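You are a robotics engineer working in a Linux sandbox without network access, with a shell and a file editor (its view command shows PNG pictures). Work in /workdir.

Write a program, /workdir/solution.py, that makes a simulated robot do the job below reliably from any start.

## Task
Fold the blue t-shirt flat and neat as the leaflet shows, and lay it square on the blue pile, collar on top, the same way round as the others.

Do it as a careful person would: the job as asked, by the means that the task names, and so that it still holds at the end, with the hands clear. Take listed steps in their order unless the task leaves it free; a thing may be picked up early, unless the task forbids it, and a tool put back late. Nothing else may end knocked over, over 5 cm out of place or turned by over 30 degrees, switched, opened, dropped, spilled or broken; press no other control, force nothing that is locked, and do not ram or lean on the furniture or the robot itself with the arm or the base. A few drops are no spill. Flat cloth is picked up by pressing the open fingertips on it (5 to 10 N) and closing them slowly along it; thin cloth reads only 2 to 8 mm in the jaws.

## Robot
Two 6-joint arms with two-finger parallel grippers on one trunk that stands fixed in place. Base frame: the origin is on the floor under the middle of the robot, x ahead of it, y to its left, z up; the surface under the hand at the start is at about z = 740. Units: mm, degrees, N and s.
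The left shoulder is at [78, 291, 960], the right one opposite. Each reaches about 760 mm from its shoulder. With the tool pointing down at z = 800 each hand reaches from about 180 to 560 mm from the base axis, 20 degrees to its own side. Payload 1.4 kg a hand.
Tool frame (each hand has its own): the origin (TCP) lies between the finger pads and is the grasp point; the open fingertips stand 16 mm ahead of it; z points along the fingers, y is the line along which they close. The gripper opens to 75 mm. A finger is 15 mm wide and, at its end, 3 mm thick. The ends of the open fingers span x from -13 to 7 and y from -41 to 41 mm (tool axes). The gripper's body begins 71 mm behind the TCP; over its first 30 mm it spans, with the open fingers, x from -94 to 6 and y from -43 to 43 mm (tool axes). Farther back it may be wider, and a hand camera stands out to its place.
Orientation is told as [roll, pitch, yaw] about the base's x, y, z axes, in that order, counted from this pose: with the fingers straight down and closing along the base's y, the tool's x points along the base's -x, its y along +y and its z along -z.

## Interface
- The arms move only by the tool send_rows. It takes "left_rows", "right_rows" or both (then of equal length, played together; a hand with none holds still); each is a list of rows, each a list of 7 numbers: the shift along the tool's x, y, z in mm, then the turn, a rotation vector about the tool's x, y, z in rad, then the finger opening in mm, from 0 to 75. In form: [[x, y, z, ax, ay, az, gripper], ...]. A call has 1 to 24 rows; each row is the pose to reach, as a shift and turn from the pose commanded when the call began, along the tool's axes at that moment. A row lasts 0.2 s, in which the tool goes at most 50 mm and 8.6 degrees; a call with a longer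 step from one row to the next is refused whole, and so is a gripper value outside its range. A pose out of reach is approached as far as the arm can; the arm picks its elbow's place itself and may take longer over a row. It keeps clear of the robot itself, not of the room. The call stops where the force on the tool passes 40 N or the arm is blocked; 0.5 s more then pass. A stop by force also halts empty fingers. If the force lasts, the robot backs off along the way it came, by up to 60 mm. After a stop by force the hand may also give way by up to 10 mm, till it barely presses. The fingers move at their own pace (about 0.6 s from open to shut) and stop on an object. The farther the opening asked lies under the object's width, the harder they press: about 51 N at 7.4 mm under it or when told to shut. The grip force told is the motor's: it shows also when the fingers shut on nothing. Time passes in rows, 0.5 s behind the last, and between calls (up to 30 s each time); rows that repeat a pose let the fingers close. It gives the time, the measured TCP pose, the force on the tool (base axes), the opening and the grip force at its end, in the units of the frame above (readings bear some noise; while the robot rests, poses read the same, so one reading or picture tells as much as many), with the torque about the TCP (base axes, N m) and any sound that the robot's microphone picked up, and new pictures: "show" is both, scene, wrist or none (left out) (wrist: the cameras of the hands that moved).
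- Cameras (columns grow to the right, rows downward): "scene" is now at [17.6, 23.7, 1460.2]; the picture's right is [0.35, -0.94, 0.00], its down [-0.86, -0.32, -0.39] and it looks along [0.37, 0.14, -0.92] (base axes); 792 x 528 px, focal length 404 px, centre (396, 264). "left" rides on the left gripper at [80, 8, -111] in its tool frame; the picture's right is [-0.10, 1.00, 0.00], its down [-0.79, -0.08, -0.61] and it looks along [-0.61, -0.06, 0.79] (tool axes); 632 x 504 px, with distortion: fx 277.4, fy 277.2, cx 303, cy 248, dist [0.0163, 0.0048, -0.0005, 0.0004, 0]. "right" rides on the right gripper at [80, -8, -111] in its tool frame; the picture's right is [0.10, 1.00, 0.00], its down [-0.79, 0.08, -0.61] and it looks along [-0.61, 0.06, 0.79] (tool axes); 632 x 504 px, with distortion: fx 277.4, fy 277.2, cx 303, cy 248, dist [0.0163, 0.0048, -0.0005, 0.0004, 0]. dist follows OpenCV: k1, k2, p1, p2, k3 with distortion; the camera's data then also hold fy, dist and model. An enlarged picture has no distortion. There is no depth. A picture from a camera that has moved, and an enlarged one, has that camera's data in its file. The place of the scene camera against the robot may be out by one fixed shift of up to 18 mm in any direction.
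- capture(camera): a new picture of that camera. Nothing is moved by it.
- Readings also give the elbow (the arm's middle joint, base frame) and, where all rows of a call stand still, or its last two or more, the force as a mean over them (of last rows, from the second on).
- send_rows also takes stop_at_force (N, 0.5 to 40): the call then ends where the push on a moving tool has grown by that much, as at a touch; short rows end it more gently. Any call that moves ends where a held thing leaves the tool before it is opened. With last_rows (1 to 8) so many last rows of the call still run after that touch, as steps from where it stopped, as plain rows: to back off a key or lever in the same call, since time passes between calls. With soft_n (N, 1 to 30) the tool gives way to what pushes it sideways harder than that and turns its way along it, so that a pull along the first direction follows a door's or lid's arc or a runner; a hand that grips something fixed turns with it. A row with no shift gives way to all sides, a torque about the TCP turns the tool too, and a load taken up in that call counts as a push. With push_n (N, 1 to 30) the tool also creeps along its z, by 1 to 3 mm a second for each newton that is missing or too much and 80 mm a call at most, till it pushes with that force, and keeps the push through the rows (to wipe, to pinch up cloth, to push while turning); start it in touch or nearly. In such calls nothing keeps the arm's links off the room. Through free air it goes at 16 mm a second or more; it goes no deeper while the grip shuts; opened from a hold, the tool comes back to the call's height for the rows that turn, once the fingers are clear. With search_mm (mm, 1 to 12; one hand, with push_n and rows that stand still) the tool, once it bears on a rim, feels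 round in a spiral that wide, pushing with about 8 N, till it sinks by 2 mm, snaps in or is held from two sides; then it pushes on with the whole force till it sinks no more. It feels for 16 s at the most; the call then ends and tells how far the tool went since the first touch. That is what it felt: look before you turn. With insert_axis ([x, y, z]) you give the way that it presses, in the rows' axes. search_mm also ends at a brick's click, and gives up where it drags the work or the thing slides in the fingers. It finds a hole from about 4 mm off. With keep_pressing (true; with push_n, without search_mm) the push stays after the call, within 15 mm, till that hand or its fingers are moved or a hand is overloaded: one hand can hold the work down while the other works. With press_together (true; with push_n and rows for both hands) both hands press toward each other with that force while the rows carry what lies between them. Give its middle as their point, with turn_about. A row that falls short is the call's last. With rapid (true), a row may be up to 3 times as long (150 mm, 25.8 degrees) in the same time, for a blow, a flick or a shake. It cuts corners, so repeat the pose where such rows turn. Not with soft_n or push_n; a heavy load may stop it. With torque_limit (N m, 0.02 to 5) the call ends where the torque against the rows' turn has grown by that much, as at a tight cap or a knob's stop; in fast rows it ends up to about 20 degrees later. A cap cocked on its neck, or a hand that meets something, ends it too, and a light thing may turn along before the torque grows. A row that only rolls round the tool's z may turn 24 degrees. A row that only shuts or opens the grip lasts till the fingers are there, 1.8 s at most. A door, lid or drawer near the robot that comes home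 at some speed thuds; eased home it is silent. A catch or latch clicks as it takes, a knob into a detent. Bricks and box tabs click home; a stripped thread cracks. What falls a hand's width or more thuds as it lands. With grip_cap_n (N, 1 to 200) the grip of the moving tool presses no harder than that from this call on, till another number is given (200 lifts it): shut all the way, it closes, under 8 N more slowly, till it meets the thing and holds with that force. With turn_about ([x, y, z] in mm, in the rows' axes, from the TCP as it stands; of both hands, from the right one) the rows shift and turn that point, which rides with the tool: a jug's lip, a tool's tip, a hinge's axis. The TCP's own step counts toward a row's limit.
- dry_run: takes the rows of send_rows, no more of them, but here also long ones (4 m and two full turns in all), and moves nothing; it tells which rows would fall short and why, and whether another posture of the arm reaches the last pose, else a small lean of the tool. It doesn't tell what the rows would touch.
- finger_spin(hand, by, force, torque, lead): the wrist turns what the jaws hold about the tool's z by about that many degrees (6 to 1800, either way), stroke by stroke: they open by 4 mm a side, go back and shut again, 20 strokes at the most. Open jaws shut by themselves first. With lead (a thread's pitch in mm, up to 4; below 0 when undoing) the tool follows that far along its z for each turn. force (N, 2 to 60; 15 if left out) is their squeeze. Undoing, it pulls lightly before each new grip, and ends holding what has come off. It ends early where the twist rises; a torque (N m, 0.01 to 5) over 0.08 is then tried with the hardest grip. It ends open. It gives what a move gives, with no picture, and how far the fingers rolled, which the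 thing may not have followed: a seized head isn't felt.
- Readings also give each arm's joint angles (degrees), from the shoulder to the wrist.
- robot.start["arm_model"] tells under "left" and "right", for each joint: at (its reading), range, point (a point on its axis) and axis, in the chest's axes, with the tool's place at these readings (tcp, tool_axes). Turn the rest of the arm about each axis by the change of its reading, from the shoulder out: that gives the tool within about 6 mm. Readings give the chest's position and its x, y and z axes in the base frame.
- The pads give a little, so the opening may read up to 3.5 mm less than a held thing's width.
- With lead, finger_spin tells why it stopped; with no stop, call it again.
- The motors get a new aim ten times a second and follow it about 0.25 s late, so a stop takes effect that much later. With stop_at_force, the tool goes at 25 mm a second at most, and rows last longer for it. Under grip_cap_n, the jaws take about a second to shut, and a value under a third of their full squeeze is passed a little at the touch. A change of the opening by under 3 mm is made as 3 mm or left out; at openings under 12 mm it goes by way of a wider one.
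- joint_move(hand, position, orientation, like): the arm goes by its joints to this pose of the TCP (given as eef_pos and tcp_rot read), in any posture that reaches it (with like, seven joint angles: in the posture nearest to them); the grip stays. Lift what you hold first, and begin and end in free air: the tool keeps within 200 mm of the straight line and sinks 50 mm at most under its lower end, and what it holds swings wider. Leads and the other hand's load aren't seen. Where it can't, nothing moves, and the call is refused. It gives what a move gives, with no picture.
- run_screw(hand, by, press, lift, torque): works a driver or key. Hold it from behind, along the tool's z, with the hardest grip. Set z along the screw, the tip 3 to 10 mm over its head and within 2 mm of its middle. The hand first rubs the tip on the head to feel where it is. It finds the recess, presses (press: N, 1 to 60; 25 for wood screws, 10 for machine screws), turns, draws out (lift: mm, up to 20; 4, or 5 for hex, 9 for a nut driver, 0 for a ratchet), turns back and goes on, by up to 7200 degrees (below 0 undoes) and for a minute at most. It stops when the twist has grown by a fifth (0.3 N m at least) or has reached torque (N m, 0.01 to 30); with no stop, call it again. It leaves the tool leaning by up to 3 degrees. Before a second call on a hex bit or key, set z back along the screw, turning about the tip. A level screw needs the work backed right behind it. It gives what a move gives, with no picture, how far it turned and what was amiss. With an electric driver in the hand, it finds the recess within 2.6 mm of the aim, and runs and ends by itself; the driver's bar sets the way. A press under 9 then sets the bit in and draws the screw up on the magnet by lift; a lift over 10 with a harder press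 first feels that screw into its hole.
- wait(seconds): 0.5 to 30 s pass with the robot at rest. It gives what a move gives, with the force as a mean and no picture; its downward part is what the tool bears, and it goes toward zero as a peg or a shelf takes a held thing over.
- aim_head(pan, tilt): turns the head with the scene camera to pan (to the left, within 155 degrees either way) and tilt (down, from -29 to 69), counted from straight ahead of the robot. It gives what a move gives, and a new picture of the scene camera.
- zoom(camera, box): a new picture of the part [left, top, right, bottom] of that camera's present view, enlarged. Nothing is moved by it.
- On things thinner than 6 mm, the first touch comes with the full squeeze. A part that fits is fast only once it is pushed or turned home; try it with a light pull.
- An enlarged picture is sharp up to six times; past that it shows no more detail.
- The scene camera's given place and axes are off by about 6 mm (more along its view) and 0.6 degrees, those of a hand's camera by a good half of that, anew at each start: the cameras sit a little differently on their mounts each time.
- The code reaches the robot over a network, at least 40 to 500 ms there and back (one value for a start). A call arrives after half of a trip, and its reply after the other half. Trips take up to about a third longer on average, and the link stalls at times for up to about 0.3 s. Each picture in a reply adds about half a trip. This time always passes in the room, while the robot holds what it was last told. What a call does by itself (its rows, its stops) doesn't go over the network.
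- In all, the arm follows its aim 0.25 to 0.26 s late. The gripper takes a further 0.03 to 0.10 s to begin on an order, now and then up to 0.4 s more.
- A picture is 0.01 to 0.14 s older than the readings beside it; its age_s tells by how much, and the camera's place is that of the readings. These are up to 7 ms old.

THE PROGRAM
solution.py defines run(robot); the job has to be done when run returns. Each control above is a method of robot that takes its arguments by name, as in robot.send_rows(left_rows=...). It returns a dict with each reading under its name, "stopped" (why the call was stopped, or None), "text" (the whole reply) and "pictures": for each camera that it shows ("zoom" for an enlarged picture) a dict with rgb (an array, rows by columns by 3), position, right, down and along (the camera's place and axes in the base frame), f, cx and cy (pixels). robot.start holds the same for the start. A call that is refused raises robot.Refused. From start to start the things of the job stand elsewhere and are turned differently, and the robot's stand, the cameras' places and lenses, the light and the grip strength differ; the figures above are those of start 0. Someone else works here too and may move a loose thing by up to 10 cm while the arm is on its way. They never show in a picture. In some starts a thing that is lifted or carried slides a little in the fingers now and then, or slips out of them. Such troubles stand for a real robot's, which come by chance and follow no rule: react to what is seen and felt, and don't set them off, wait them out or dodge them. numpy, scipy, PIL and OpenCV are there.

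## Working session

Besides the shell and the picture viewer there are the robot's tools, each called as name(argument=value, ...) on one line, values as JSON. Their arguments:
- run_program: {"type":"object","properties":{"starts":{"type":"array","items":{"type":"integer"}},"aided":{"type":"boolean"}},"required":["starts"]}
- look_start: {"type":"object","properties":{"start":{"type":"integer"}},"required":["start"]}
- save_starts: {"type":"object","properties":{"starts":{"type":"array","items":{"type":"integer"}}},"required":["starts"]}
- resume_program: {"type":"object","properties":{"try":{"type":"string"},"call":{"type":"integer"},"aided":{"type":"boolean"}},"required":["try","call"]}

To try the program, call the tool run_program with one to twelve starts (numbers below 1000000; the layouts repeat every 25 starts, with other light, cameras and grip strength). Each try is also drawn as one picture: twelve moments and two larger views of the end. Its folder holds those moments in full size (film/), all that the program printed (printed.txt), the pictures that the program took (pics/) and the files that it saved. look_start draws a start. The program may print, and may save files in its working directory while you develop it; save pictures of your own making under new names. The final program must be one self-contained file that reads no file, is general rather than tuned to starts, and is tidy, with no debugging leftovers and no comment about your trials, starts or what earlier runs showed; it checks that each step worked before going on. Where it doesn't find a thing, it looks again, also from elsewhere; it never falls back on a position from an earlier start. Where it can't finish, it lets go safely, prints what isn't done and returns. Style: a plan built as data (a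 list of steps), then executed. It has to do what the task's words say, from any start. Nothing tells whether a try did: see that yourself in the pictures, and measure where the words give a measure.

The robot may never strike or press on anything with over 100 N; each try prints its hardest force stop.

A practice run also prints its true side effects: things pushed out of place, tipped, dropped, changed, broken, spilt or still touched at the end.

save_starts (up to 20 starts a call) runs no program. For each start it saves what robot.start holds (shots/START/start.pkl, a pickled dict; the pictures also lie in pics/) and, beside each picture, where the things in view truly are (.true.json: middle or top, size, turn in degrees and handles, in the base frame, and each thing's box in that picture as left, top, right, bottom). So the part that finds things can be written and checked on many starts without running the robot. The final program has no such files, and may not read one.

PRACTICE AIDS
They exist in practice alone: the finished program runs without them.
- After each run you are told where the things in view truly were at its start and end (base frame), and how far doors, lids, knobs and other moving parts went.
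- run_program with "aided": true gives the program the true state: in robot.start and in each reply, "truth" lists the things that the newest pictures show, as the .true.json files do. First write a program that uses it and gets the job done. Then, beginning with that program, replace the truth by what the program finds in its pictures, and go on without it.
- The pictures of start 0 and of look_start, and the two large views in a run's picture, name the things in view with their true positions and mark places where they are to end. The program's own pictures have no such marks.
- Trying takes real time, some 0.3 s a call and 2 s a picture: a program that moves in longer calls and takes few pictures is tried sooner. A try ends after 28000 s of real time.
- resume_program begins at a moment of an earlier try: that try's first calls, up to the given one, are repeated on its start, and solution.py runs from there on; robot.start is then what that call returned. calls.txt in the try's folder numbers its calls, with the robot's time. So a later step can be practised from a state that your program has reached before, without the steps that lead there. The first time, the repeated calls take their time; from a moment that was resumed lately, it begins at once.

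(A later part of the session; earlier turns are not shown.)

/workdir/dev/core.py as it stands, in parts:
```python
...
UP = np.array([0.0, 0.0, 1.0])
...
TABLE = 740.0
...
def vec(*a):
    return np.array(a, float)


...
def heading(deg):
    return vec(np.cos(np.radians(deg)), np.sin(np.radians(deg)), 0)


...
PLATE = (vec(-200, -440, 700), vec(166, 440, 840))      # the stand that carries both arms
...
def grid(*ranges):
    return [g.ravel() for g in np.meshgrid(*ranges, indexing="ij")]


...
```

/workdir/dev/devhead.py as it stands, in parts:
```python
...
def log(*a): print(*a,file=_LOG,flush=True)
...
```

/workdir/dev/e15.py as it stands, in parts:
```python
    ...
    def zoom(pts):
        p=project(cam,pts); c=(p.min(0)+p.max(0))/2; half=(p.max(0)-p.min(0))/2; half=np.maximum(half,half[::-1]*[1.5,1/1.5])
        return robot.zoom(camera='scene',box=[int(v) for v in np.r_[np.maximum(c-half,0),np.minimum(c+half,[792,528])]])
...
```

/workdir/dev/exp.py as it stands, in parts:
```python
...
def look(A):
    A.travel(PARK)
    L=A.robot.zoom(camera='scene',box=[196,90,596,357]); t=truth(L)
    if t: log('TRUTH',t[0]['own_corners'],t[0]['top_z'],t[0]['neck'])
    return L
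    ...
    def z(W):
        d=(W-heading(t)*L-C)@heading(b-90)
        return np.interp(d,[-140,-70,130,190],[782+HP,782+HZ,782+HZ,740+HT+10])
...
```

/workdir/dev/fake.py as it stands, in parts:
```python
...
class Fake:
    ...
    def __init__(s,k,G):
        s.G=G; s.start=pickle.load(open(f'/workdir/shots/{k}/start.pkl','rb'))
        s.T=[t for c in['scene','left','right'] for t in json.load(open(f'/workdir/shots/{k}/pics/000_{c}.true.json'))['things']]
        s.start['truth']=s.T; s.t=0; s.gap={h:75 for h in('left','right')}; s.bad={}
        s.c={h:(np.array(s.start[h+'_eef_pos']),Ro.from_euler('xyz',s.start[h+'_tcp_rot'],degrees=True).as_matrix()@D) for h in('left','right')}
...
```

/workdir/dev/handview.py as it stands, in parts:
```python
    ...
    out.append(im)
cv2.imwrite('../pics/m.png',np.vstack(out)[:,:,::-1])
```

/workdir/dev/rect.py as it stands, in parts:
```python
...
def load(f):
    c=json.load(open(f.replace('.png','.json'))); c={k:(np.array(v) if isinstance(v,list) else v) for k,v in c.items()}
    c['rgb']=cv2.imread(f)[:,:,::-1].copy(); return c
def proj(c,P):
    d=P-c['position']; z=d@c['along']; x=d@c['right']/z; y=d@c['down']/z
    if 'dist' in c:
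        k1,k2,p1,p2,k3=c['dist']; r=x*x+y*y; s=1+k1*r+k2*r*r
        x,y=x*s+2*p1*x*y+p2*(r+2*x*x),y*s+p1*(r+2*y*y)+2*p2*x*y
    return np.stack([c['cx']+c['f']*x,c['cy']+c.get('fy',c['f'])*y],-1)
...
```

run_program(starts=[0,2,4,7,8,10,12,15,18,19,22,24], aided=true)

```text
start 0: the program ran to its end; ended at 16 s after 9 calls; force stops 0; side effects: none; picture: runs/027_start0/film.png
truly, at the start (base frame, mm): blue t-shirt middle [484.0, 55.0, 742.0], its own corners (two of the hem, then the upper outer ends) [[269.0, -133.0, 742.0], [238.0, 199.0, 741.0], [575.0, 317.0, 743.0], [622.0, -186.0, 743.0]], the middle of its top edge [686.0, 74.0, 742.0], 100% lying open; folded blue t-shirt middle [532.0, 446.0, 771.0], turned -89.0 degrees; folded blue t-shirt middle [542.0, 450.0, 750.0], turned -92.0 degrees
truly, at the end (base frame, mm): blue t-shirt middle [484.0, 55.0, 742.0], its own corners (two of the hem, then the upper outer ends) [[269.0, -133.0, 742.0], [238.0, 199.0, 741.0], [575.0, 317.0, 743.0], [622.0, -186.0, 743.0]], the middle of its top edge [686.0, 74.0, 742.0], 100% lying open; red pillar candle middle [337.0, 670.0, 771.0], turned 90.0 degrees; candle socket middle [337.0, 755.0, 748.0], turned 90.0 degrees; top frame middle [452.0, 710.0, 746.0], turned -90.0 degrees

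start 2: the program ran to its end; ended at 16 s after 9 calls; force stops 0; side effects: none; picture: runs/027_start2/film.png
truly, at the start (base frame, mm): blue t-shirt middle [406.0, 14.0, 742.0], its own corners (two of the hem, then the upper outer ends) [[175.0, -153.0, 742.0], [174.0, 180.0, 742.0], [519.0, 267.0, 743.0], [522.0, -238.0, 743.0]], the middle of its top edge [609.0, 15.0, 742.0], 100% lying open; folded blue t-shirt middle [356.0, 450.0, 771.0], turned -111.0 degrees; folded blue t-shirt middle [366.0, 453.0, 750.0], turned -114.0 degrees
truly, at the end (base frame, mm): blue t-shirt middle [406.0, 14.0, 742.0], its own corners (two of the hem, then the upper outer ends) [[175.0, -153.0, 742.0], [174.0, 180.0, 742.0], [519.0, 267.0, 743.0], [522.0, -238.0, 743.0]], the middle of its top edge [609.0, 15.0, 742.0], 100% lying open; red pillar candle middle [237.0, 620.0, 771.0], turned 90.0 degrees; folded blue t-shirt middle [356.0, 450.0, 771.0], turned -111.0 degrees; candle socket middle [237.0, 705.0, 748.0], turned 90.0 degrees; folded blue t-shirt middle [366.0, 453.0, 750.0], turned -114.0 degrees; top frame middle [352.0, 660.0, 746.0], turned -90.0 degrees; lantern base middle [357.0, 830.0, 752.0], turned -90.0 degrees; lantern roof middle [497.0, 660.0, 772.0], turned -90.0 degrees

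start 4: the program ran to its end; ended at 17 s after 9 calls; force stops 0; side effects: none; picture: runs/027_start4/film.png
truly, at the start (base frame, mm): blue t-shirt middle [447.0, -140.0, 742.0], its own corners (two of the hem, then the upper outer ends) [[214.0, -304.0, 742.0], [218.0, 29.0, 742.0], [565.0, 111.0, 743.0], [559.0, -394.0, 743.0]], the middle of its top edge [650.0, -143.0, 742.0], 100% lying open; folded blue t-shirt middle [464.0, 295.0, 771.0], turned -117.0 degrees; folded blue t-shirt middle [473.0, 299.0, 750.0], turned -120.0 degrees
truly, at the end (base frame, mm): blue t-shirt middle [447.0, -140.0, 742.0], its own corners (two of the hem, then the upper outer ends) [[214.0, -304.0, 742.0], [218.0, 29.0, 742.0], [565.0, 111.0, 743.0], [559.0, -394.0, 743.0]], the middle of its top edge [650.0, -143.0, 742.0], 100% lying open; red pillar candle middle [287.0, 520.0, 771.0], turned 90.0 degrees; candle socket middle [287.0, 605.0, 748.0], turned 90.0 degrees; top frame middle [402.0, 560.0, 746.0], turned -90.0 degrees; lantern base middle [407.0, 730.0, 752.0], turned -90.0 degrees; folded blue t-shirt middle [464.0, 295.0, 771.0], turned -117.0 degrees; folded blue t-shirt middle [473.0, 299.0, 750.0], turned -120.0 degrees

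start 7: the program ran to its end; ended at 19 s after 9 calls; force stops 0; side effects: none; picture: runs/027_start7/film.png
truly, at the start (base frame, mm): blue t-shirt middle [401.0, 57.0, 742.0], its own corners (two of the hem, then the upper outer ends) [[166.0, -105.0, 742.0], [173.0, 228.0, 742.0], [521.0, 307.0, 743.0], [510.0, -198.0, 743.0]], the middle of its top edge [604.0, 53.0, 742.0], 100% lying open; folded blue t-shirt middle [353.0, 452.0, 771.0], turned -89.0 degrees; folded blue t-shirt middle [363.0, 455.0, 750.0], turned -92.0 degrees
truly, at the end (base frame, mm): blue t-shirt middle [401.0, 57.0, 742.0], its own corners (two of the hem, then the upper outer ends) [[166.0, -105.0, 742.0], [173.0, 228.0, 742.0], [521.0, 307.0, 743.0], [510.0, -198.0, 743.0]], the middle of its top edge [604.0, 53.0, 742.0], 100% lying open; red pillar candle middle [237.0, 670.0, 771.0], turned 90.0 degrees; folded blue t-shirt middle [353.0, 452.0, 771.0], turned -89.0 degrees; folded blue t-shirt middle [363.0, 455.0, 750.0], turned -92.0 degrees; candle socket middle [237.0, 755.0, 748.0], turned 90.0 degrees; top frame middle [352.0, 710.0, 746.0], turned -90.0 degrees

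start 8: the program ran to its end; ended at 16 s after 9 calls; force stops 0; side effects: none; picture: runs/027_start8/film.png
truly, at the start (base frame, mm): blue t-shirt middle [528.0, 50.0, 742.0], its own corners (two of the hem, then the upper outer ends) [[297.0, -117.0, 742.0], [297.0, 216.0, 742.0], [643.0, 302.0, 743.0], [643.0, -202.0, 743.0]], the middle of its top edge [731.0, 50.0, 742.0], 100% lying open
truly, at the end (base frame, mm): blue t-shirt middle [528.0, 50.0, 742.0], its own corners (two of the hem, then the upper outer ends) [[297.0, -117.0, 742.0], [297.0, 216.0, 742.0], [643.0, 302.0, 743.0], [643.0, -202.0, 743.0]], the middle of its top edge [731.0, 50.0, 742.0], 100% lying open; red pillar candle middle [337.0, 670.0, 771.0], turned 90.0 degrees; candle socket middle [337.0, 755.0, 748.0], turned 90.0 degrees; top frame middle [452.0, 710.0, 746.0], turned -90.0 degrees

start 10: the program ran to its end; ended at 16 s after 9 calls; force stops 0; side effects: none; picture: runs/027_start10/film.png
truly, at the start (base frame, mm): blue t-shirt middle [431.0, -143.0, 742.0], its own corners (two of the hem, then the upper outer ends) [[210.0, -323.0, 742.0], [190.0, 9.0, 741.0], [530.0, 116.0, 743.0], [562.0, -387.0, 743.0]], the middle of its top edge [633.0, -130.0, 742.0], 100% lying open; folded blue t-shirt middle [385.0, 347.0, 771.0], turned -103.0 degrees; folded blue t-shirt middle [395.0, 346.0, 750.0], turned -106.0 degrees
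truly, at the end (base frame, mm): blue t-shirt middle [431.0, -143.0, 742.0], its own corners (two of the hem, then the upper outer ends) [[210.0, -323.0, 742.0], [190.0, 9.0, 741.0], [530.0, 116.0, 743.0], [562.0, -387.0, 743.0]], the middle of its top edge [633.0, -130.0, 742.0], 100% lying open; red pillar candle middle [287.0, 520.0, 771.0], turned 90.0 degrees; candle socket middle [287.0, 605.0, 748.0], turned 90.0 degrees; top frame middle [402.0, 560.0, 746.0], turned -90.0 degrees; folded blue t-shirt middle [385.0, 347.0, 771.0], turned -103.0 degrees; folded blue t-shirt middle [395.0, 346.0, 750.0], turned -106.0 degrees; lantern base middle [407.0, 730.0, 752.0], turned -90.0 degrees

start 12: the program ran to its end; ended at 18 s after 9 calls; force stops 0; side effects: none; picture: runs/027_start12/film.png
truly, at the start (base frame, mm): blue t-shirt middle [528.0, 100.0, 742.0], its own corners (two of the hem, then the upper outer ends) [[297.0, -66.0, 742.0], [296.0, 267.0, 742.0], [643.0, 353.0, 743.0], [643.0, -152.0, 743.0]], the middle of its top edge [731.0, 100.0, 742.0], 100% lying open; folded blue t-shirt middle [468.0, 488.0, 771.0], turned -60.0 degrees; folded blue t-shirt middle [474.0, 493.0, 750.0], turned -63.0 degrees
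truly, at the end (base frame, mm): blue t-shirt middle [528.0, 100.0, 742.0], its own corners (two of the hem, then the upper outer ends) [[297.0, -66.0, 742.0], [296.0, 267.0, 742.0], [643.0, 353.0, 743.0], [643.0, -152.0, 743.0]], the middle of its top edge [731.0, 100.0, 742.0], 100% lying open; red pillar candle middle [337.0, 720.0, 771.0], turned 90.0 degrees; folded blue t-shirt middle [468.0, 488.0, 771.0], turned -60.0 degrees; folded blue t-shirt middle [474.0, 493.0, 750.0], turned -63.0 degrees; candle socket middle [337.0, 805.0, 748.0], turned 90.0 degrees

start 15: the program ran to its end; ended at 16 s after 9 calls; force stops 0; side effects: none; picture: runs/027_start15/film.png
truly, at the start (base frame, mm): blue t-shirt middle [456.0, -60.0, 742.0], its own corners (two of the hem, then the upper outer ends) [[221.0, -221.0, 742.0], [229.0, 112.0, 742.0], [575.0, 188.0, 742.0], [565.0, -315.0, 743.0]], the middle of its top edge [659.0, -65.0, 742.0], 100% lying open; folded blue t-shirt middle [470.0, 322.0, 771.0], turned -74.0 degrees; folded blue t-shirt middle [480.0, 334.0, 750.0], turned -76.0 degrees
truly, at the end (base frame, mm): blue t-shirt middle [456.0, -60.0, 742.0], its own corners (two of the hem, then the upper outer ends) [[221.0, -221.0, 742.0], [229.0, 112.0, 742.0], [575.0, 188.0, 742.0], [565.0, -315.0, 743.0]], the middle of its top edge [659.0, -65.0, 742.0], 100% lying open; red pillar candle middle [287.0, 570.0, 771.0], turned 90.0 degrees; candle socket middle [287.0, 655.0, 748.0], turned 90.0 degrees; top frame middle [402.0, 610.0, 746.0], turned -90.0 degrees; folded blue t-shirt middle [470.0, 322.0, 771.0], turned -74.0 degrees; lantern base middle [407.0, 780.0, 752.0], turned -90.0 degrees; folded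 blue t-shirt middle [480.0, 334.0, 750.0], turned -76.0 degrees

start 18: the program ran to its end; ended at 19 s after 9 calls; force stops 0; side effects: none; picture: runs/027_start18/film.png
truly, at the start (base frame, mm): blue t-shirt middle [431.0, 52.0, 742.0], its own corners (two of the hem, then the upper outer ends) [[204.0, -120.0, 742.0], [195.0, 213.0, 742.0], [539.0, 308.0, 743.0], [553.0, -197.0, 743.0]], the middle of its top edge [634.0, 58.0, 742.0], 100% lying open; folded blue t-shirt middle [376.0, 472.0, 771.0], turned -107.0 degrees; folded blue t-shirt middle [386.0, 474.0, 750.0], turned -110.0 degrees
truly, at the end (base frame, mm): blue t-shirt middle [431.0, 52.0, 742.0], its own corners (two of the hem, then the upper outer ends) [[204.0, -120.0, 742.0], [195.0, 213.0, 742.0], [539.0, 308.0, 743.0], [553.0, -197.0, 743.0]], the middle of its top edge [634.0, 58.0, 742.0], 100% lying open; red pillar candle middle [287.0, 670.0, 771.0], turned 90.0 degrees; folded blue t-shirt middle [376.0, 472.0, 771.0], turned -107.0 degrees; folded blue t-shirt middle [386.0, 474.0, 750.0], turned -110.0 degrees; candle socket middle [287.0, 755.0, 748.0], turned 90.0 degrees; top frame middle [402.0, 710.0, 746.0], turned -90.0 degrees

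start 19: the program ran to its end; ended at 20 s after 9 calls; force stops 0; side effects: none; picture: runs/027_start19/film.png
truly, at the start (base frame, mm): blue t-shirt middle [410.0, -55.0, 742.0], its own corners (two of the hem, then the upper outer ends) [[176.0, -218.0, 742.0], [181.0, 115.0, 742.0], [529.0, 195.0, 743.0], [521.0, -309.0, 743.0]], the middle of its top edge [613.0, -58.0, 742.0], 100% lying open; folded blue t-shirt middle [327.0, 365.0, 771.0], turned -113.0 degrees; folded blue t-shirt middle [336.0, 370.0, 750.0], turned -116.0 degrees
truly, at the end (base frame, mm): blue t-shirt middle [410.0, -55.0, 742.0], its own corners (two of the hem, then the upper outer ends) [[176.0, -218.0, 742.0], [181.0, 115.0, 742.0], [529.0, 195.0, 743.0], [521.0, -309.0, 743.0]], the middle of its top edge [613.0, -58.0, 742.0], 100% lying open; red pillar candle middle [237.0, 570.0, 771.0], turned 90.0 degrees; candle socket middle [237.0, 655.0, 748.0], turned 90.0 degrees; folded blue t-shirt middle [327.0, 365.0, 771.0], turned -113.0 degrees; top frame middle [352.0, 610.0, 746.0], turned -90.0 degrees; folded blue t-shirt middle [336.0, 370.0, 750.0], turned -116.0 degrees; lantern base middle [357.0, 780.0, 752.0], turned -90.0 degrees; lantern roof middle [497.0, 610.0, 772.0], turned -90.0 degrees

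start 22: the program ran to its end; ended at 19 s after 9 calls; force stops 0; side effects: none; picture: runs/027_start22/film.png
truly, at the start (base frame, mm): blue t-shirt middle [478.0, 50.0, 742.0], its own corners (two of the hem, then the upper outer ends) [[247.0, -117.0, 742.0], [247.0, 216.0, 742.0], [593.0, 302.0, 743.0], [593.0, -202.0, 743.0]], the middle of its top edge [681.0, 50.0, 742.0], 100% lying open; folded blue t-shirt middle [467.0, 448.0, 771.0], turned -66.0 degrees; folded blue t-shirt middle [474.0, 454.0, 750.0], turned -68.0 degrees
truly, at the end (base frame, mm): blue t-shirt middle [478.0, 50.0, 742.0], its own corners (two of the hem, then the upper outer ends) [[247.0, -117.0, 742.0], [247.0, 216.0, 742.0], [593.0, 302.0, 743.0], [593.0, -202.0, 743.0]], the middle of its top edge [681.0, 50.0, 742.0], 100% lying open; red pillar candle middle [287.0, 670.0, 771.0], turned 90.0 degrees; candle socket middle [287.0, 755.0, 748.0], turned 90.0 degrees; folded blue t-shirt middle [467.0, 448.0, 771.0], turned -66.0 degrees; top frame middle [402.0, 710.0, 746.0], turned -90.0 degrees; folded blue t-shirt middle [474.0, 454.0, 750.0], turned -68.0 degrees

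start 24: the program ran to its end; ended at 17 s after 9 calls; force stops 0; side effects: none; picture: runs/027_start24/film.png
truly, at the start (base frame, mm): blue t-shirt middle [453.0, 112.0, 742.0], its own corners (two of the hem, then the upper outer ends) [[216.0, -47.0, 742.0], [228.0, 286.0, 742.0], [577.0, 360.0, 743.0], [559.0, -144.0, 743.0]], the middle of its top edge [656.0, 105.0, 742.0], 100% lying open; folded blue t-shirt middle [407.0, 493.0, 771.0], turned -71.0 degrees; folded blue t-shirt middle [416.0, 503.0, 750.0], turned -74.0 degrees
truly, at the end (base frame, mm): blue t-shirt middle [453.0, 112.0, 742.0], its own corners (two of the hem, then the upper outer ends) [[216.0, -47.0, 742.0], [228.0, 286.0, 742.0], [577.0, 360.0, 743.0], [559.0, -144.0, 743.0]], the middle of its top edge [656.0, 105.0, 742.0], 100% lying open; red pillar candle middle [287.0, 720.0, 771.0], turned 90.0 degrees; folded blue t-shirt middle [407.0, 493.0, 771.0], turned -71.0 degrees; folded blue t-shirt middle [416.0, 503.0, 750.0], turned -74.0 degrees; candle socket middle [287.0, 805.0, 748.0], turned 90.0 degrees; top frame middle [402.0, 760.0, 746.0], turned -90.0 degrees
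```

```bash
cd /workdir/dev; python3 - <<'EOF'
import glob,re,numpy as np,cv2
from rect import *
ims=[];big=[]
for k in (0,4,7,12,19,22):
    d=f'../runs/027_start{k}'; fs=sorted(glob.glob(d+'/pics/*zoom.png'))
    T=[l for l in open(d+'/log.txt') if l.startswith('TIP')]
    for f,l in zip(fs,T):
        m=re.match(r'TIP (\w+) (\[.*?\]) (.*)',l); p=np.array(eval(m[2])); R=np.array(eval(m[3]))
        c=load(f); im=c['rgb'].copy()
        for x in (-10.5,4.5): cv2.circle(im,tuple(int(v) for v in proj(c,p+R[:,0]*x)),4,(255,0,0),-1)
        ims.append(cv2.resize(im,(300,200)))
    big.append(cv2.resize(load(fs[-1])['rgb'],(300,200)))
rows=[np.hstack(ims[4*i:4*i+4]+[big[i]]) for i in range(6)]
cv2.imwrite('/workdir/pics/m.png',np.vstack(rows)[:,:,::-1]); print(c['rgb'].shape)
EOF
```

```text
(528, 792, 3)
```

View /workdir/pics/m.png

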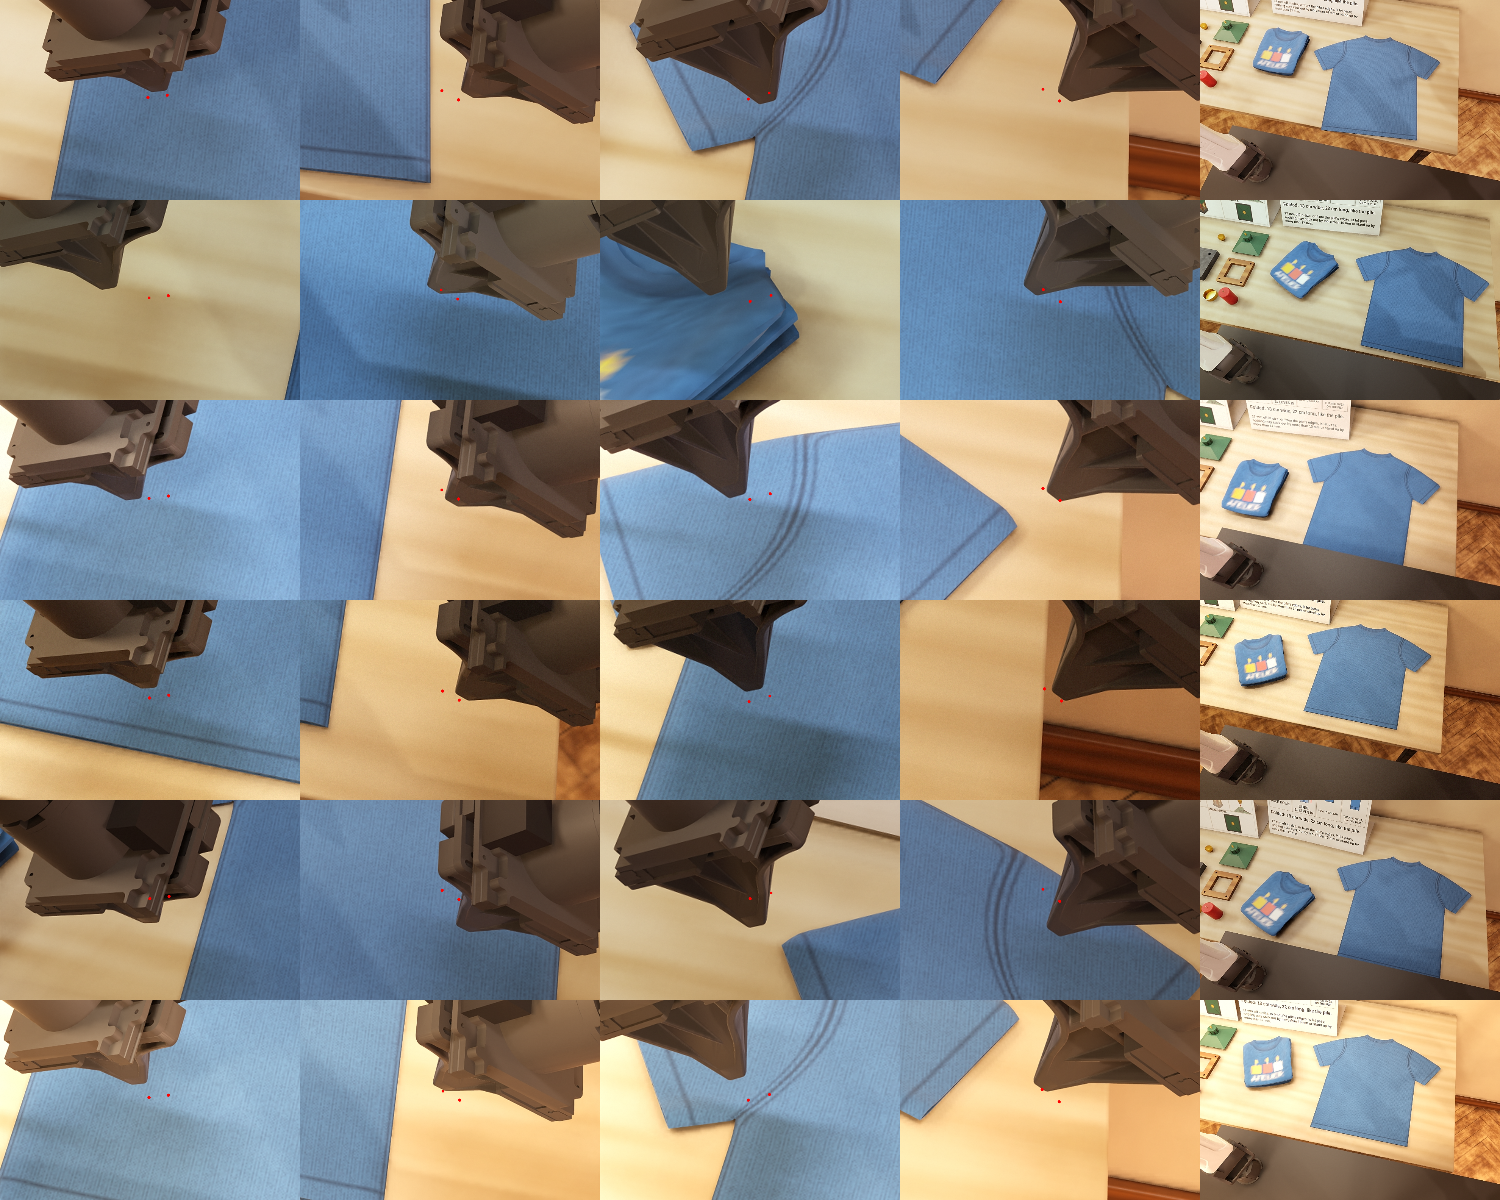

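```bash
cd /workdir/dev && cat > see2.py <<'EOF'


# ---------------------------------------------------------------- seeing

class Spot:
    """A place on the table with a direction: u runs from hem to collar, v to the left of that."""

    def __init__(self, point, angle):
        self.point, self.angle = vec(point[0], point[1], TABLE), float(angle)
        self.u, self.v = heading(angle), heading(angle + 90)

    def at(self, u, v=0.0, z=0.0):
        return self.point + np.multiply.outer(u, self.u) + np.multiply.outer(v, self.v) + z * UP

    def moved(self, u, v=0.0, by=0.0):
        return Spot(self.at(u, v), self.angle + by)

    def local(self, point):
        return (point - self.point) @ self.u, (point - self.point) @ self.v

    def __repr__(self):  # DEV
        return f"<{self.point[0]:.1f},{self.point[1]:.1f},{self.angle:.1f}>"  # DEV


def project(cam, points):
    d = points - cam["position"]
    depth = np.maximum(d @ cam["along"], 1.0)
    return np.stack([cam["cx"] + cam["f"] * (d @ cam["right"]) / depth,
                     cam["cy"] + cam["f"] * (d @ cam["down"]) / depth], -1)


def cast(cam, pixels, z):
    """Where the rays through these pixels meet the height z."""
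    rays = (cam["along"] + (pixels[..., :1] - cam["cx"]) / cam["f"] * cam["right"]
            + (pixels[..., 1:] - cam["cy"]) / cam["f"] * cam["down"])
    return cam["position"] + rays * ((z - cam["position"][2]) / rays[..., 2:])


def blue(rgb):
    c = cv2.GaussianBlur(rgb.astype(np.float32), (0, 0), 0.8)
    return (c[..., 2] - c[..., 0]) / (c[..., 2] + c[..., 0] + 25) > 0.06


def polyline(corners, step=8.0):
    corners = np.array(corners, float)
    return np.concatenate([np.linspace(a, b, int(np.linalg.norm(b - a) / step) + 1, endpoint=False)
                           for a, b in zip(corners, corners[1:])])


class View:
    """A picture redrawn as seen from above at one height; pixel [i, j] is i mm ahead, j to the left."""

    CORNER, SIZE = vec(100, -560, 0), (760, 1300)

    def __init__(self, cam, z):
        self.cam, self.z = cam, z
        corners = np.array([[0, 0], [self.SIZE[1], 0], self.SIZE[::-1], [0, self.SIZE[0]]], np.float32)
        pixels = project(cam, self.CORNER + np.c_[corners[:, ::-1], [z] * 4])
        warp = cv2.getPerspectiveTransform(pixels.astype(np.float32), corners)
        self.rgb = cv2.warpPerspective(cam["rgb"], warp, self.SIZE[::-1])
        mask = cv2.morphologyEx(blue(self.rgb).astype(np.uint8), cv2.MORPH_OPEN, np.ones((3, 3)))
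        self.blue = mask > 0
        self.cloth = cv2.drawContours(mask, cv2.findContours(mask, cv2.RETR_EXTERNAL, cv2.CHAIN_APPROX_NONE)[0],
                                      -1, 1, -1)
        self.hidden_to = cast(cam, project(cam, vec(PLATE[1][0], 0, PLATE[1][2])), z)[0] + 10

    def index(self, points):
        ij = np.clip(np.rint(points - self.CORNER)[..., :2], 0, np.array(self.SIZE) - 1).astype(int)
        return ij[..., 0], ij[..., 1]

    def erase(self, spot, half, height):
        """Leave out a box that stands at this spot."""
        corners = [spot.at(u * half[0], v * half[1], z) for u in (-1, 1) for v in (-1, 1) for z in (0, height)]
        seen = cast(self.cam, project(self.cam, np.array(corners)), self.z) - self.CORNER
        cv2.fillConvexPoly(self.cloth, cv2.convexHull(seen[:, 1::-1].astype(np.int32)), 0)

    def pieces(self):
        """Outlines of the large pieces of cloth, the largest first."""
        found = cv2.findContours(self.cloth, cv2.RETR_EXTERNAL, cv2.CHAIN_APPROX_NONE)[0]
        found = sorted((c for c in found if cv2.contourArea(c) > 14000), key=cv2.contourArea, reverse=True)
        return [self.CORNER + np.c_[c[:, 0, ::-1], np.full(len(c), TABLE)] for c in found]

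    def reach(self, starts, direction, limit=480):
        """How far the cloth goes on from each start."""
        on = self.cloth[self.index(starts[..., None, :] + np.arange(limit)[:, None] * direction)]
        return on.argmin(-1) - 0.5

    def match(self, score, marks, guess, reach, swing):
        """The spot near the guess where the marks (u, v, layer) gather the most score, and its mean."""
        layer, step, turn_step = marks[:, 2].astype(int), 6.0, 3.0
        for _ in range(4):
            dx, dy = grid(*[np.arange(-np.ceil(reach / step), np.ceil(reach / step) + 1) * step] * 2)
            shifts, best = np.c_[dx, dy, 0 * dx], (-np.inf, None)
            for by in np.arange(-np.ceil(swing / turn_step), np.ceil(swing / turn_step) + 1) * turn_step:
                spot = guess.moved(0, 0, by)
                total = score[(layer, *self.index(spot.at(marks[:, 0], marks[:, 1]) + shifts[:, None]))].mean(1)
                if total.max() > best[0]:
                    best = (total.max(), Spot(spot.point + shifts[total.argmax()], spot.angle))
            guess, reach, swing, step, turn_step = best[1], 1.5 * step, 1.5 * turn_step, step / 2.5, turn_step / 2.5
        return guess, best[0]

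    def match_outline(self, outline, guess, reach=60, swing=15):
        rim = self.cloth - cv2.erode(self.cloth, np.ones((3, 3), np.uint8))
        rim[:max(int(self.hidden_to - self.CORNER[0]), 0)] = 0
        near = np.maximum(1 - cv2.distanceTransform(1 - rim, cv2.DIST_L2, 3) / 9, 0)
        return self.match(near[None], np.c_[outline, np.zeros(len(outline))], guess, reach, swing)

    def match_print(self, guess, reach, swing):
        """The three coloured blocks on the chest: the middle of the red one."""
        r, g, b = np.moveaxis(cv2.GaussianBlur(self.rgb.astype(np.float32), (0, 0), 1.0), -1, 0)
        inked = (cv2.morphologyEx(self.cloth, cv2.MORPH_CLOSE, np.ones((25, 25))) > 0) & ~self.blue & (r > 90)
        red, yellow = inked & (g < 0.68 * r), inked & (g >= 0.68 * r) & (b < 0.66 * g)
        layers = [self.blue, yellow, red, inked & ~red & ~yellow]
        score = np.array([cv2.GaussianBlur(m.astype(np.float32), (0, 0), 3.0) for m in layers])
        return self.match(score, PRINT, guess, reach, swing)
EOF
cat > consts.py <<'EOF'


# ---------------------------------------------------------------- the shirt's shape (u from the hem, v to the left)

SHIRT_HALF = [(0, 0), (0, 166), (260, 165), (247, 200), (337, 256), (404, 137), (431, 72), (445, 52), (436, 30), (434, 0)]
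NECK = 434.0
PRINT = np.array([(u, v + 41 * (2 - k), k) for k in (1, 2, 3) for u in (-15, -5, 5, 15) for v in (-13, 0, 13)]
                 + [(u, v, 0) for u in (-28, 27) for v in range(-50, 51, 20)]
                 + [(u, v, 0) for u in (-12, 0, 12) for v in (-67, 67)], float)
EOF
cat > lib.py <<'EOF'
import glob,re,json,sys,numpy as np,cv2
exec(open('/workdir/dev/core.py').read()); exec(open('/workdir/dev/consts.py').read()); exec(open('/workdir/dev/see2.py').read())
np.set_printoptions(precision=1,suppress=True,linewidth=200)
from rect import load
def tru(k,name):
    T=[t for c in['scene','left','right'] for t in json.load(open(f'/workdir/shots/{k}/pics/000_{c}.true.json'))['things'] if t['name']==name]
    return T
def true_shirt(k):
    t=tru(k,'blue t-shirt')[0]; oc=np.array(t['own_corners']); h=(oc[0]+oc[1])/2; n=np.array(t['neck'])
    return Spot(h,np.degrees(np.arctan2(*(n-h)[1::-1])))
def true_pile(k):
    T=tru(k,'folded blue t-shirt')
    if not T: return None
    t=max(T,key=lambda t:t['centre'][2]); return Spot(t['centre'],[v for a,v in t.items() if 'yaw' in a or 'turn' in a][0]+90)
def patch(V,spot,u0,u1,v0,v1,s=1.,img=None):
    U,W=np.meshgrid(np.arange(u1,u0,-1/s),np.arange(v1,v0,-1/s),indexing='ij'); p=(spot.at(U,W)-V.CORNER).astype(np.float32)
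    return cv2.remap(V.rgb if img is None else img,p[...,1],p[...,0],cv2.INTER_LINEAR)
EOF
cat > t1.py <<'EOF'
from lib import *
import time
half=polyline(SHIRT_HALF); OUT=np.r_[half,half*[1,-1]]
acc=0;accp=0
for k in (0,2,4,7,8,10,12,15,18,19,22,24):
    d=f'../runs/027_start{k}'; fs=sorted(glob.glob(d+'/pics/*zoom.png')); cam=load(fs[-1]); t=time.time()
    V=View(cam,742); o=V.pieces()[0]; g=Spot(((o.min(0)+o.max(0))/2)-vec(220,0,0),0)
    S,sc=V.match_outline(OUT,g); best=max([(V.match_outline(OUT*s,S,8,1)[::-1]+(s,)) for s in np.arange(.955,1.046,.005)],key=lambda b:b[0])
    cam['position'][2]=742+(cam['position'][2]-742)/best[2]
    V=View(cam,742); S,sc2=V.match_outline(OUT,S,30,2); T=true_shirt(k); off=S.at(250)-T.at(250)
    cam['position']=cam['position']-off; V=View(cam,742); acc=acc+patch(V,Spot(S.point-off,S.angle),-20,470,-280,280,1.6).astype(float)/12
    V=View(cam,782); P,ps=V.match_print(Spot((430,400),0),170,40); TP=true_pile(k)
    if TP: accp=accp+patch(V,P,-130,170,-130,130,2.61).astype(float)/11
    print(k,'sc',round(sc,2),round(sc2,2),'scale',round(best[2],3),'off',off[:2],'da',round(S.angle-T.angle,1),'pile',round(ps,2),TP and (np.array(TP.local(P.point)),round(P.angle-TP.angle,1)),round(time.time()-t,1))
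acc=acc.astype(np.uint8); accp=accp.astype(np.uint8)
for u,v in OUT: cv2.circle(acc,(int((280-v)*1.6),int((470-u)*1.6)),1,(255,0,0),-1)
for u,v,k in PRINT: cv2.circle(accp,(int((130-v)*2.61),int((170-u)*2.61)),2,(0,255,0),-1)
cv2.imwrite('../pics/m.png',np.hstack([acc[:783],accp[:783]])[:,:,::-1])
EOF
python3 t1.py
```

```text
0 sc 0.75 0.86 scale 0.985 off [14.5 -6.2] da 0.1 pile 0.57 (array([-53. ,   0.5]), -1.2) 1.0
2 sc 0.65 0.68 scale 0.97 off [27.3 15.2] da -1.0 pile 0.65 (array([-61.7,  11.2]), 1.5) 0.9
4 sc 0.79 0.85 scale 1.01 off [ 4.6 20. ] da 0.0 pile 0.77 (array([-47.8,  -7.5]), 1.0) 0.9
7 sc 0.58 0.64 scale 1.015 off [0.4 6.6] da 0.2 pile 0.63 (array([-50.9,  -2.2]), 0.8) 0.9
8 sc 0.83 0.85 scale 1.005 off [13.3  5.5] da 0.2 pile 0.47 None 0.9
10 sc 0.62 0.84 scale 1.02 off [10.1  3.4] da -0.1 pile 0.82 (array([-45.4,  -5.8]), 0.6) 0.9
12 sc 0.73 0.84 scale 1.015 off [3.5 2.7] da -0.1 pile 0.75 (array([-51.4,  -1. ]), -0.8) 0.9
15 sc 0.87 0.87 scale 1.0 off [ 9.9 -4.6] da -0.6 pile 0.57 (array([-45.6,   4.3]), -4.2) 0.9
18 sc 0.83 0.86 scale 0.995 off [19.8  5.4] da -0.1 pile 0.59 (array([-44. ,   0.3]), 0.2) 0.9
19 sc 0.64 0.65 scale 0.99 off [-11.  -1.] da -0.3 pile 0.81 (array([-45.,   0.]), 0.0) 0.9
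22 sc 0.8 0.86 scale 1.005 off [ 4.5 11.3] da -0.3 pile 0.58 (array([-47.9,   2.7]), 0.0) 0.9
24 sc 0.59 0.84 scale 1.025 off [14.   4.4] da 0.0 pile 0.47 (array([-52.4,   0.7]), -3.1) 0.8
```

View /workdir/pics/m.png

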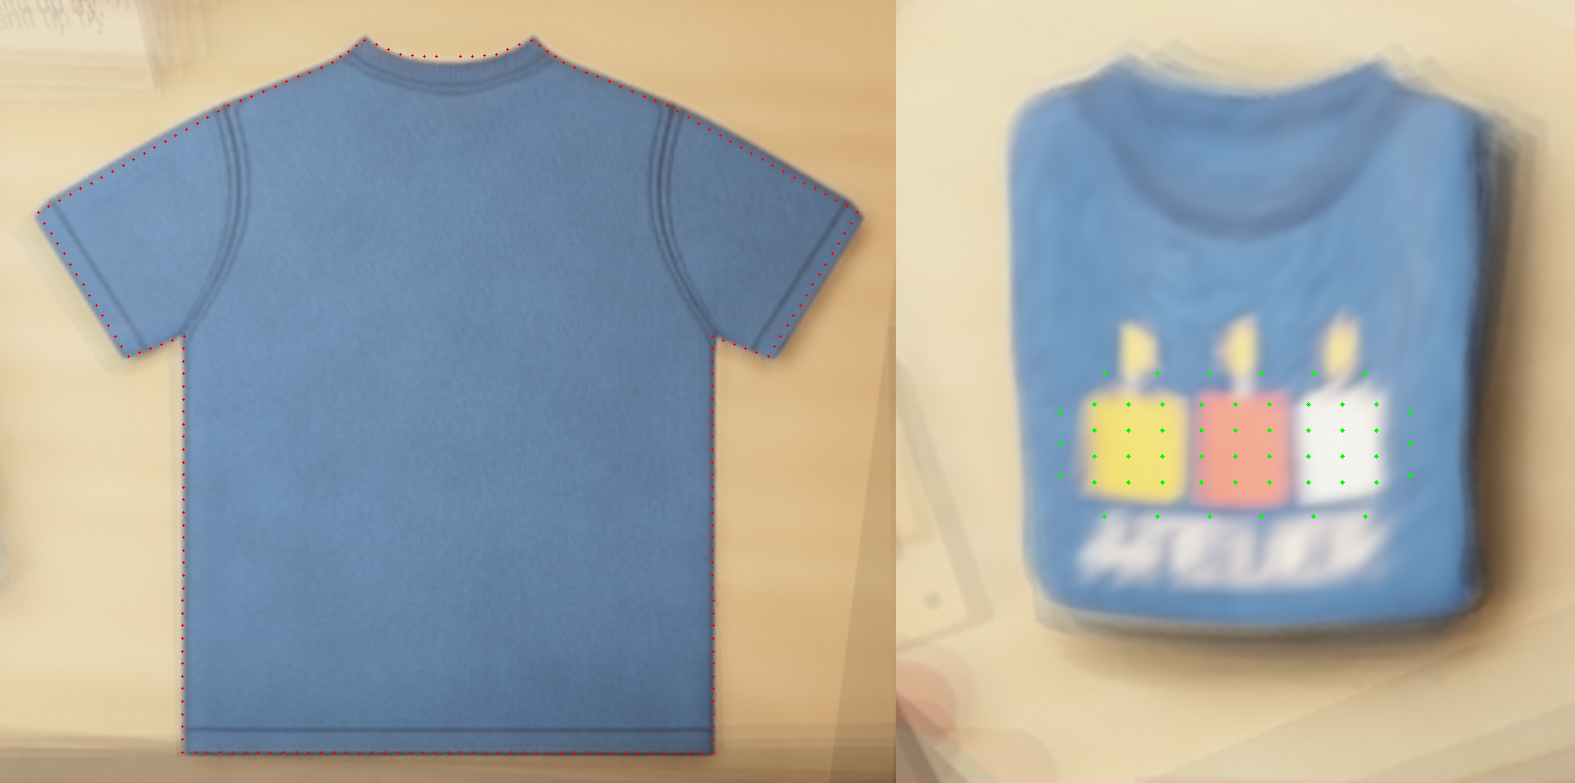

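```bash
cd /workdir/dev && python3 - <<'EOF'
s=open('see2.py').read()
s=s.replace("""        red, yellow = inked & (g < 0.68 * r), inked & (g >= 0.68 * r) & (b < 0.66 * g)
""","""        red = inked & (r - g > np.maximum(0.17 * r, g - b))
        yellow = inked & (g - b > np.maximum(0.2 * r, r - g))
""")
s+='''

def fingertip_error(cam, tip, axes):
    """How far from its reading the camera sees a shut fingertip that stands out against blue cloth."""
    rows, columns = np.nonzero(cv2.morphologyEx((~blue(cam["rgb"])).astype(np.uint8), cv2.MORPH_OPEN, np.ones((5, 5))))
    seen = cast(cam, np.c_[columns, rows], tip[2]) - tip
    along = tip - cast(cam, project(cam, tip - 10 * axes[:, 2]), tip[2])
    seen = seen[np.linalg.norm(seen, axis=1) < 45]
    depth = seen @ along / np.linalg.norm(along)
    if len(seen) < 500 or depth.max() > 38:
        return None
    return seen[depth > depth.max() - 2].mean(0)
'''
open('see2.py','w').write(s)
s=open('consts.py').read()
s=s[:s.index('PRINT =')]+'''PRINT = np.array([(u, v + 41 * (2 - k), k) for k in (1, 2, 3) for u in (-16, -6, 6, 16) for v in (-13, 0, 13)]
                 + [(u, v, 1) for u in (34, 42) for v in (-40, 0, 40)]
                 + [(u, v + side, 0) for u in (27, 38) for v in (-40, 0, 40) for side in (-14, 14)]
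                 + [(-24, v, 0) for v in range(-50, 51, 20)]
                 + [(u, v, 0) for u in (-12, 0, 12) for v in (-65, 65)], float)
'''
open('consts.py','w').write(s)
s=open('t1.py').read()
s=s.replace("    V=View(cam,782)","""    for f,l in list(zip(fs,[l for l in open(d+'/log.txt') if l.startswith('TIP')]))[2:]:
        m=re.match(r'TIP (\\w+) (\\[.*?\\]) (.*)',l); p=np.array(eval(m[2])); R=np.array(eval(m[3])); c=load(f); c['position']=cam['position']
        print('      ',m[1],fingertip_error(c,p,R),end='')
    print()
    V=View(cam,782)""")
open('t1.py','w').write(s)
EOF
python3 t1.py | cut -c1-150
```

```text
       left [-43.9   1.1   0. ]       right None
0 sc 0.75 0.86 scale 0.985 off [14.5 -6.2] da 0.1 pile 0.79 (array([-55. ,  -2.7]), 0.1) 1.1
       left [ 27.5 -33.7   0. ]       right [15.6 40.5  0. ]
2 sc 0.65 0.68 scale 0.97 off [27.3 15.2] da -1.0 pile 0.81 (array([-61.8,  10.3]), 0.6) 1.0
       left None       right [-5.1 -2.4  0. ]
4 sc 0.79 0.85 scale 1.01 off [ 4.6 20. ] da 0.0 pile 0.84 (array([-48.7,  -8. ]), -0.3) 1.0
       left [-6.2 -1.   0. ]       right None
7 sc 0.58 0.64 scale 1.015 off [0.4 6.6] da 0.2 pile 0.83 (array([-53.6,  -3.1]), 0.7) 1.0
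       left [-43.4  -5.4   0. ]       right None
8 sc 0.83 0.85 scale 1.005 off [13.3  5.5] da 0.2 pile 0.67 None 0.9
       left None       right [-5.9 -2.   0. ]
10 sc 0.62 0.84 scale 1.02 off [10.1  3.4] da -0.1 pile 0.86 (array([-47.5,  -4.9]), 0.1) 1.0
       left [-2.2 -5.5  0. ]       right None
12 sc 0.73 0.84 scale 1.015 off [3.5 2.7] da -0.1 pile 0.82 (array([-52.5,  -0.9]), -0.7) 1.0
       left None       right [-6.6  1.2  0. ]
15 sc 0.87 0.87 scale 1.0 off [ 9.9 -4.6] da -0.6 pile 0.78 (array([-46.9,  -0. ]), 1.1) 1.0
       left [ 0.3 -1.7  0. ]       right None
18 sc 0.83 0.86 scale 0.995 off [19.8  5.4] da -0.1 pile 0.74 (array([-46.3,  -1.6]), -0.2) 1.0
       left None       right [-4.4  0.8  0. ]
19 sc 0.64 0.65 scale 0.99 off [-11.  -1.] da -0.3 pile 0.86 (array([-46.4,   0.7]), -0.2) 1.0
       left [-43.3  -6.4   0. ]       right None
22 sc 0.8 0.86 scale 1.005 off [ 4.5 11.3] da -0.3 pile 0.81 (array([-48.8,   2. ]), -0.9) 0.9
       left [-5.7 -4.2  0. ]       right None
24 sc 0.59 0.84 scale 1.025 off [14.   4.4] da 0.0 pile 0.75 (array([-54.5,  -4.5]), -0.6) 1.0
```

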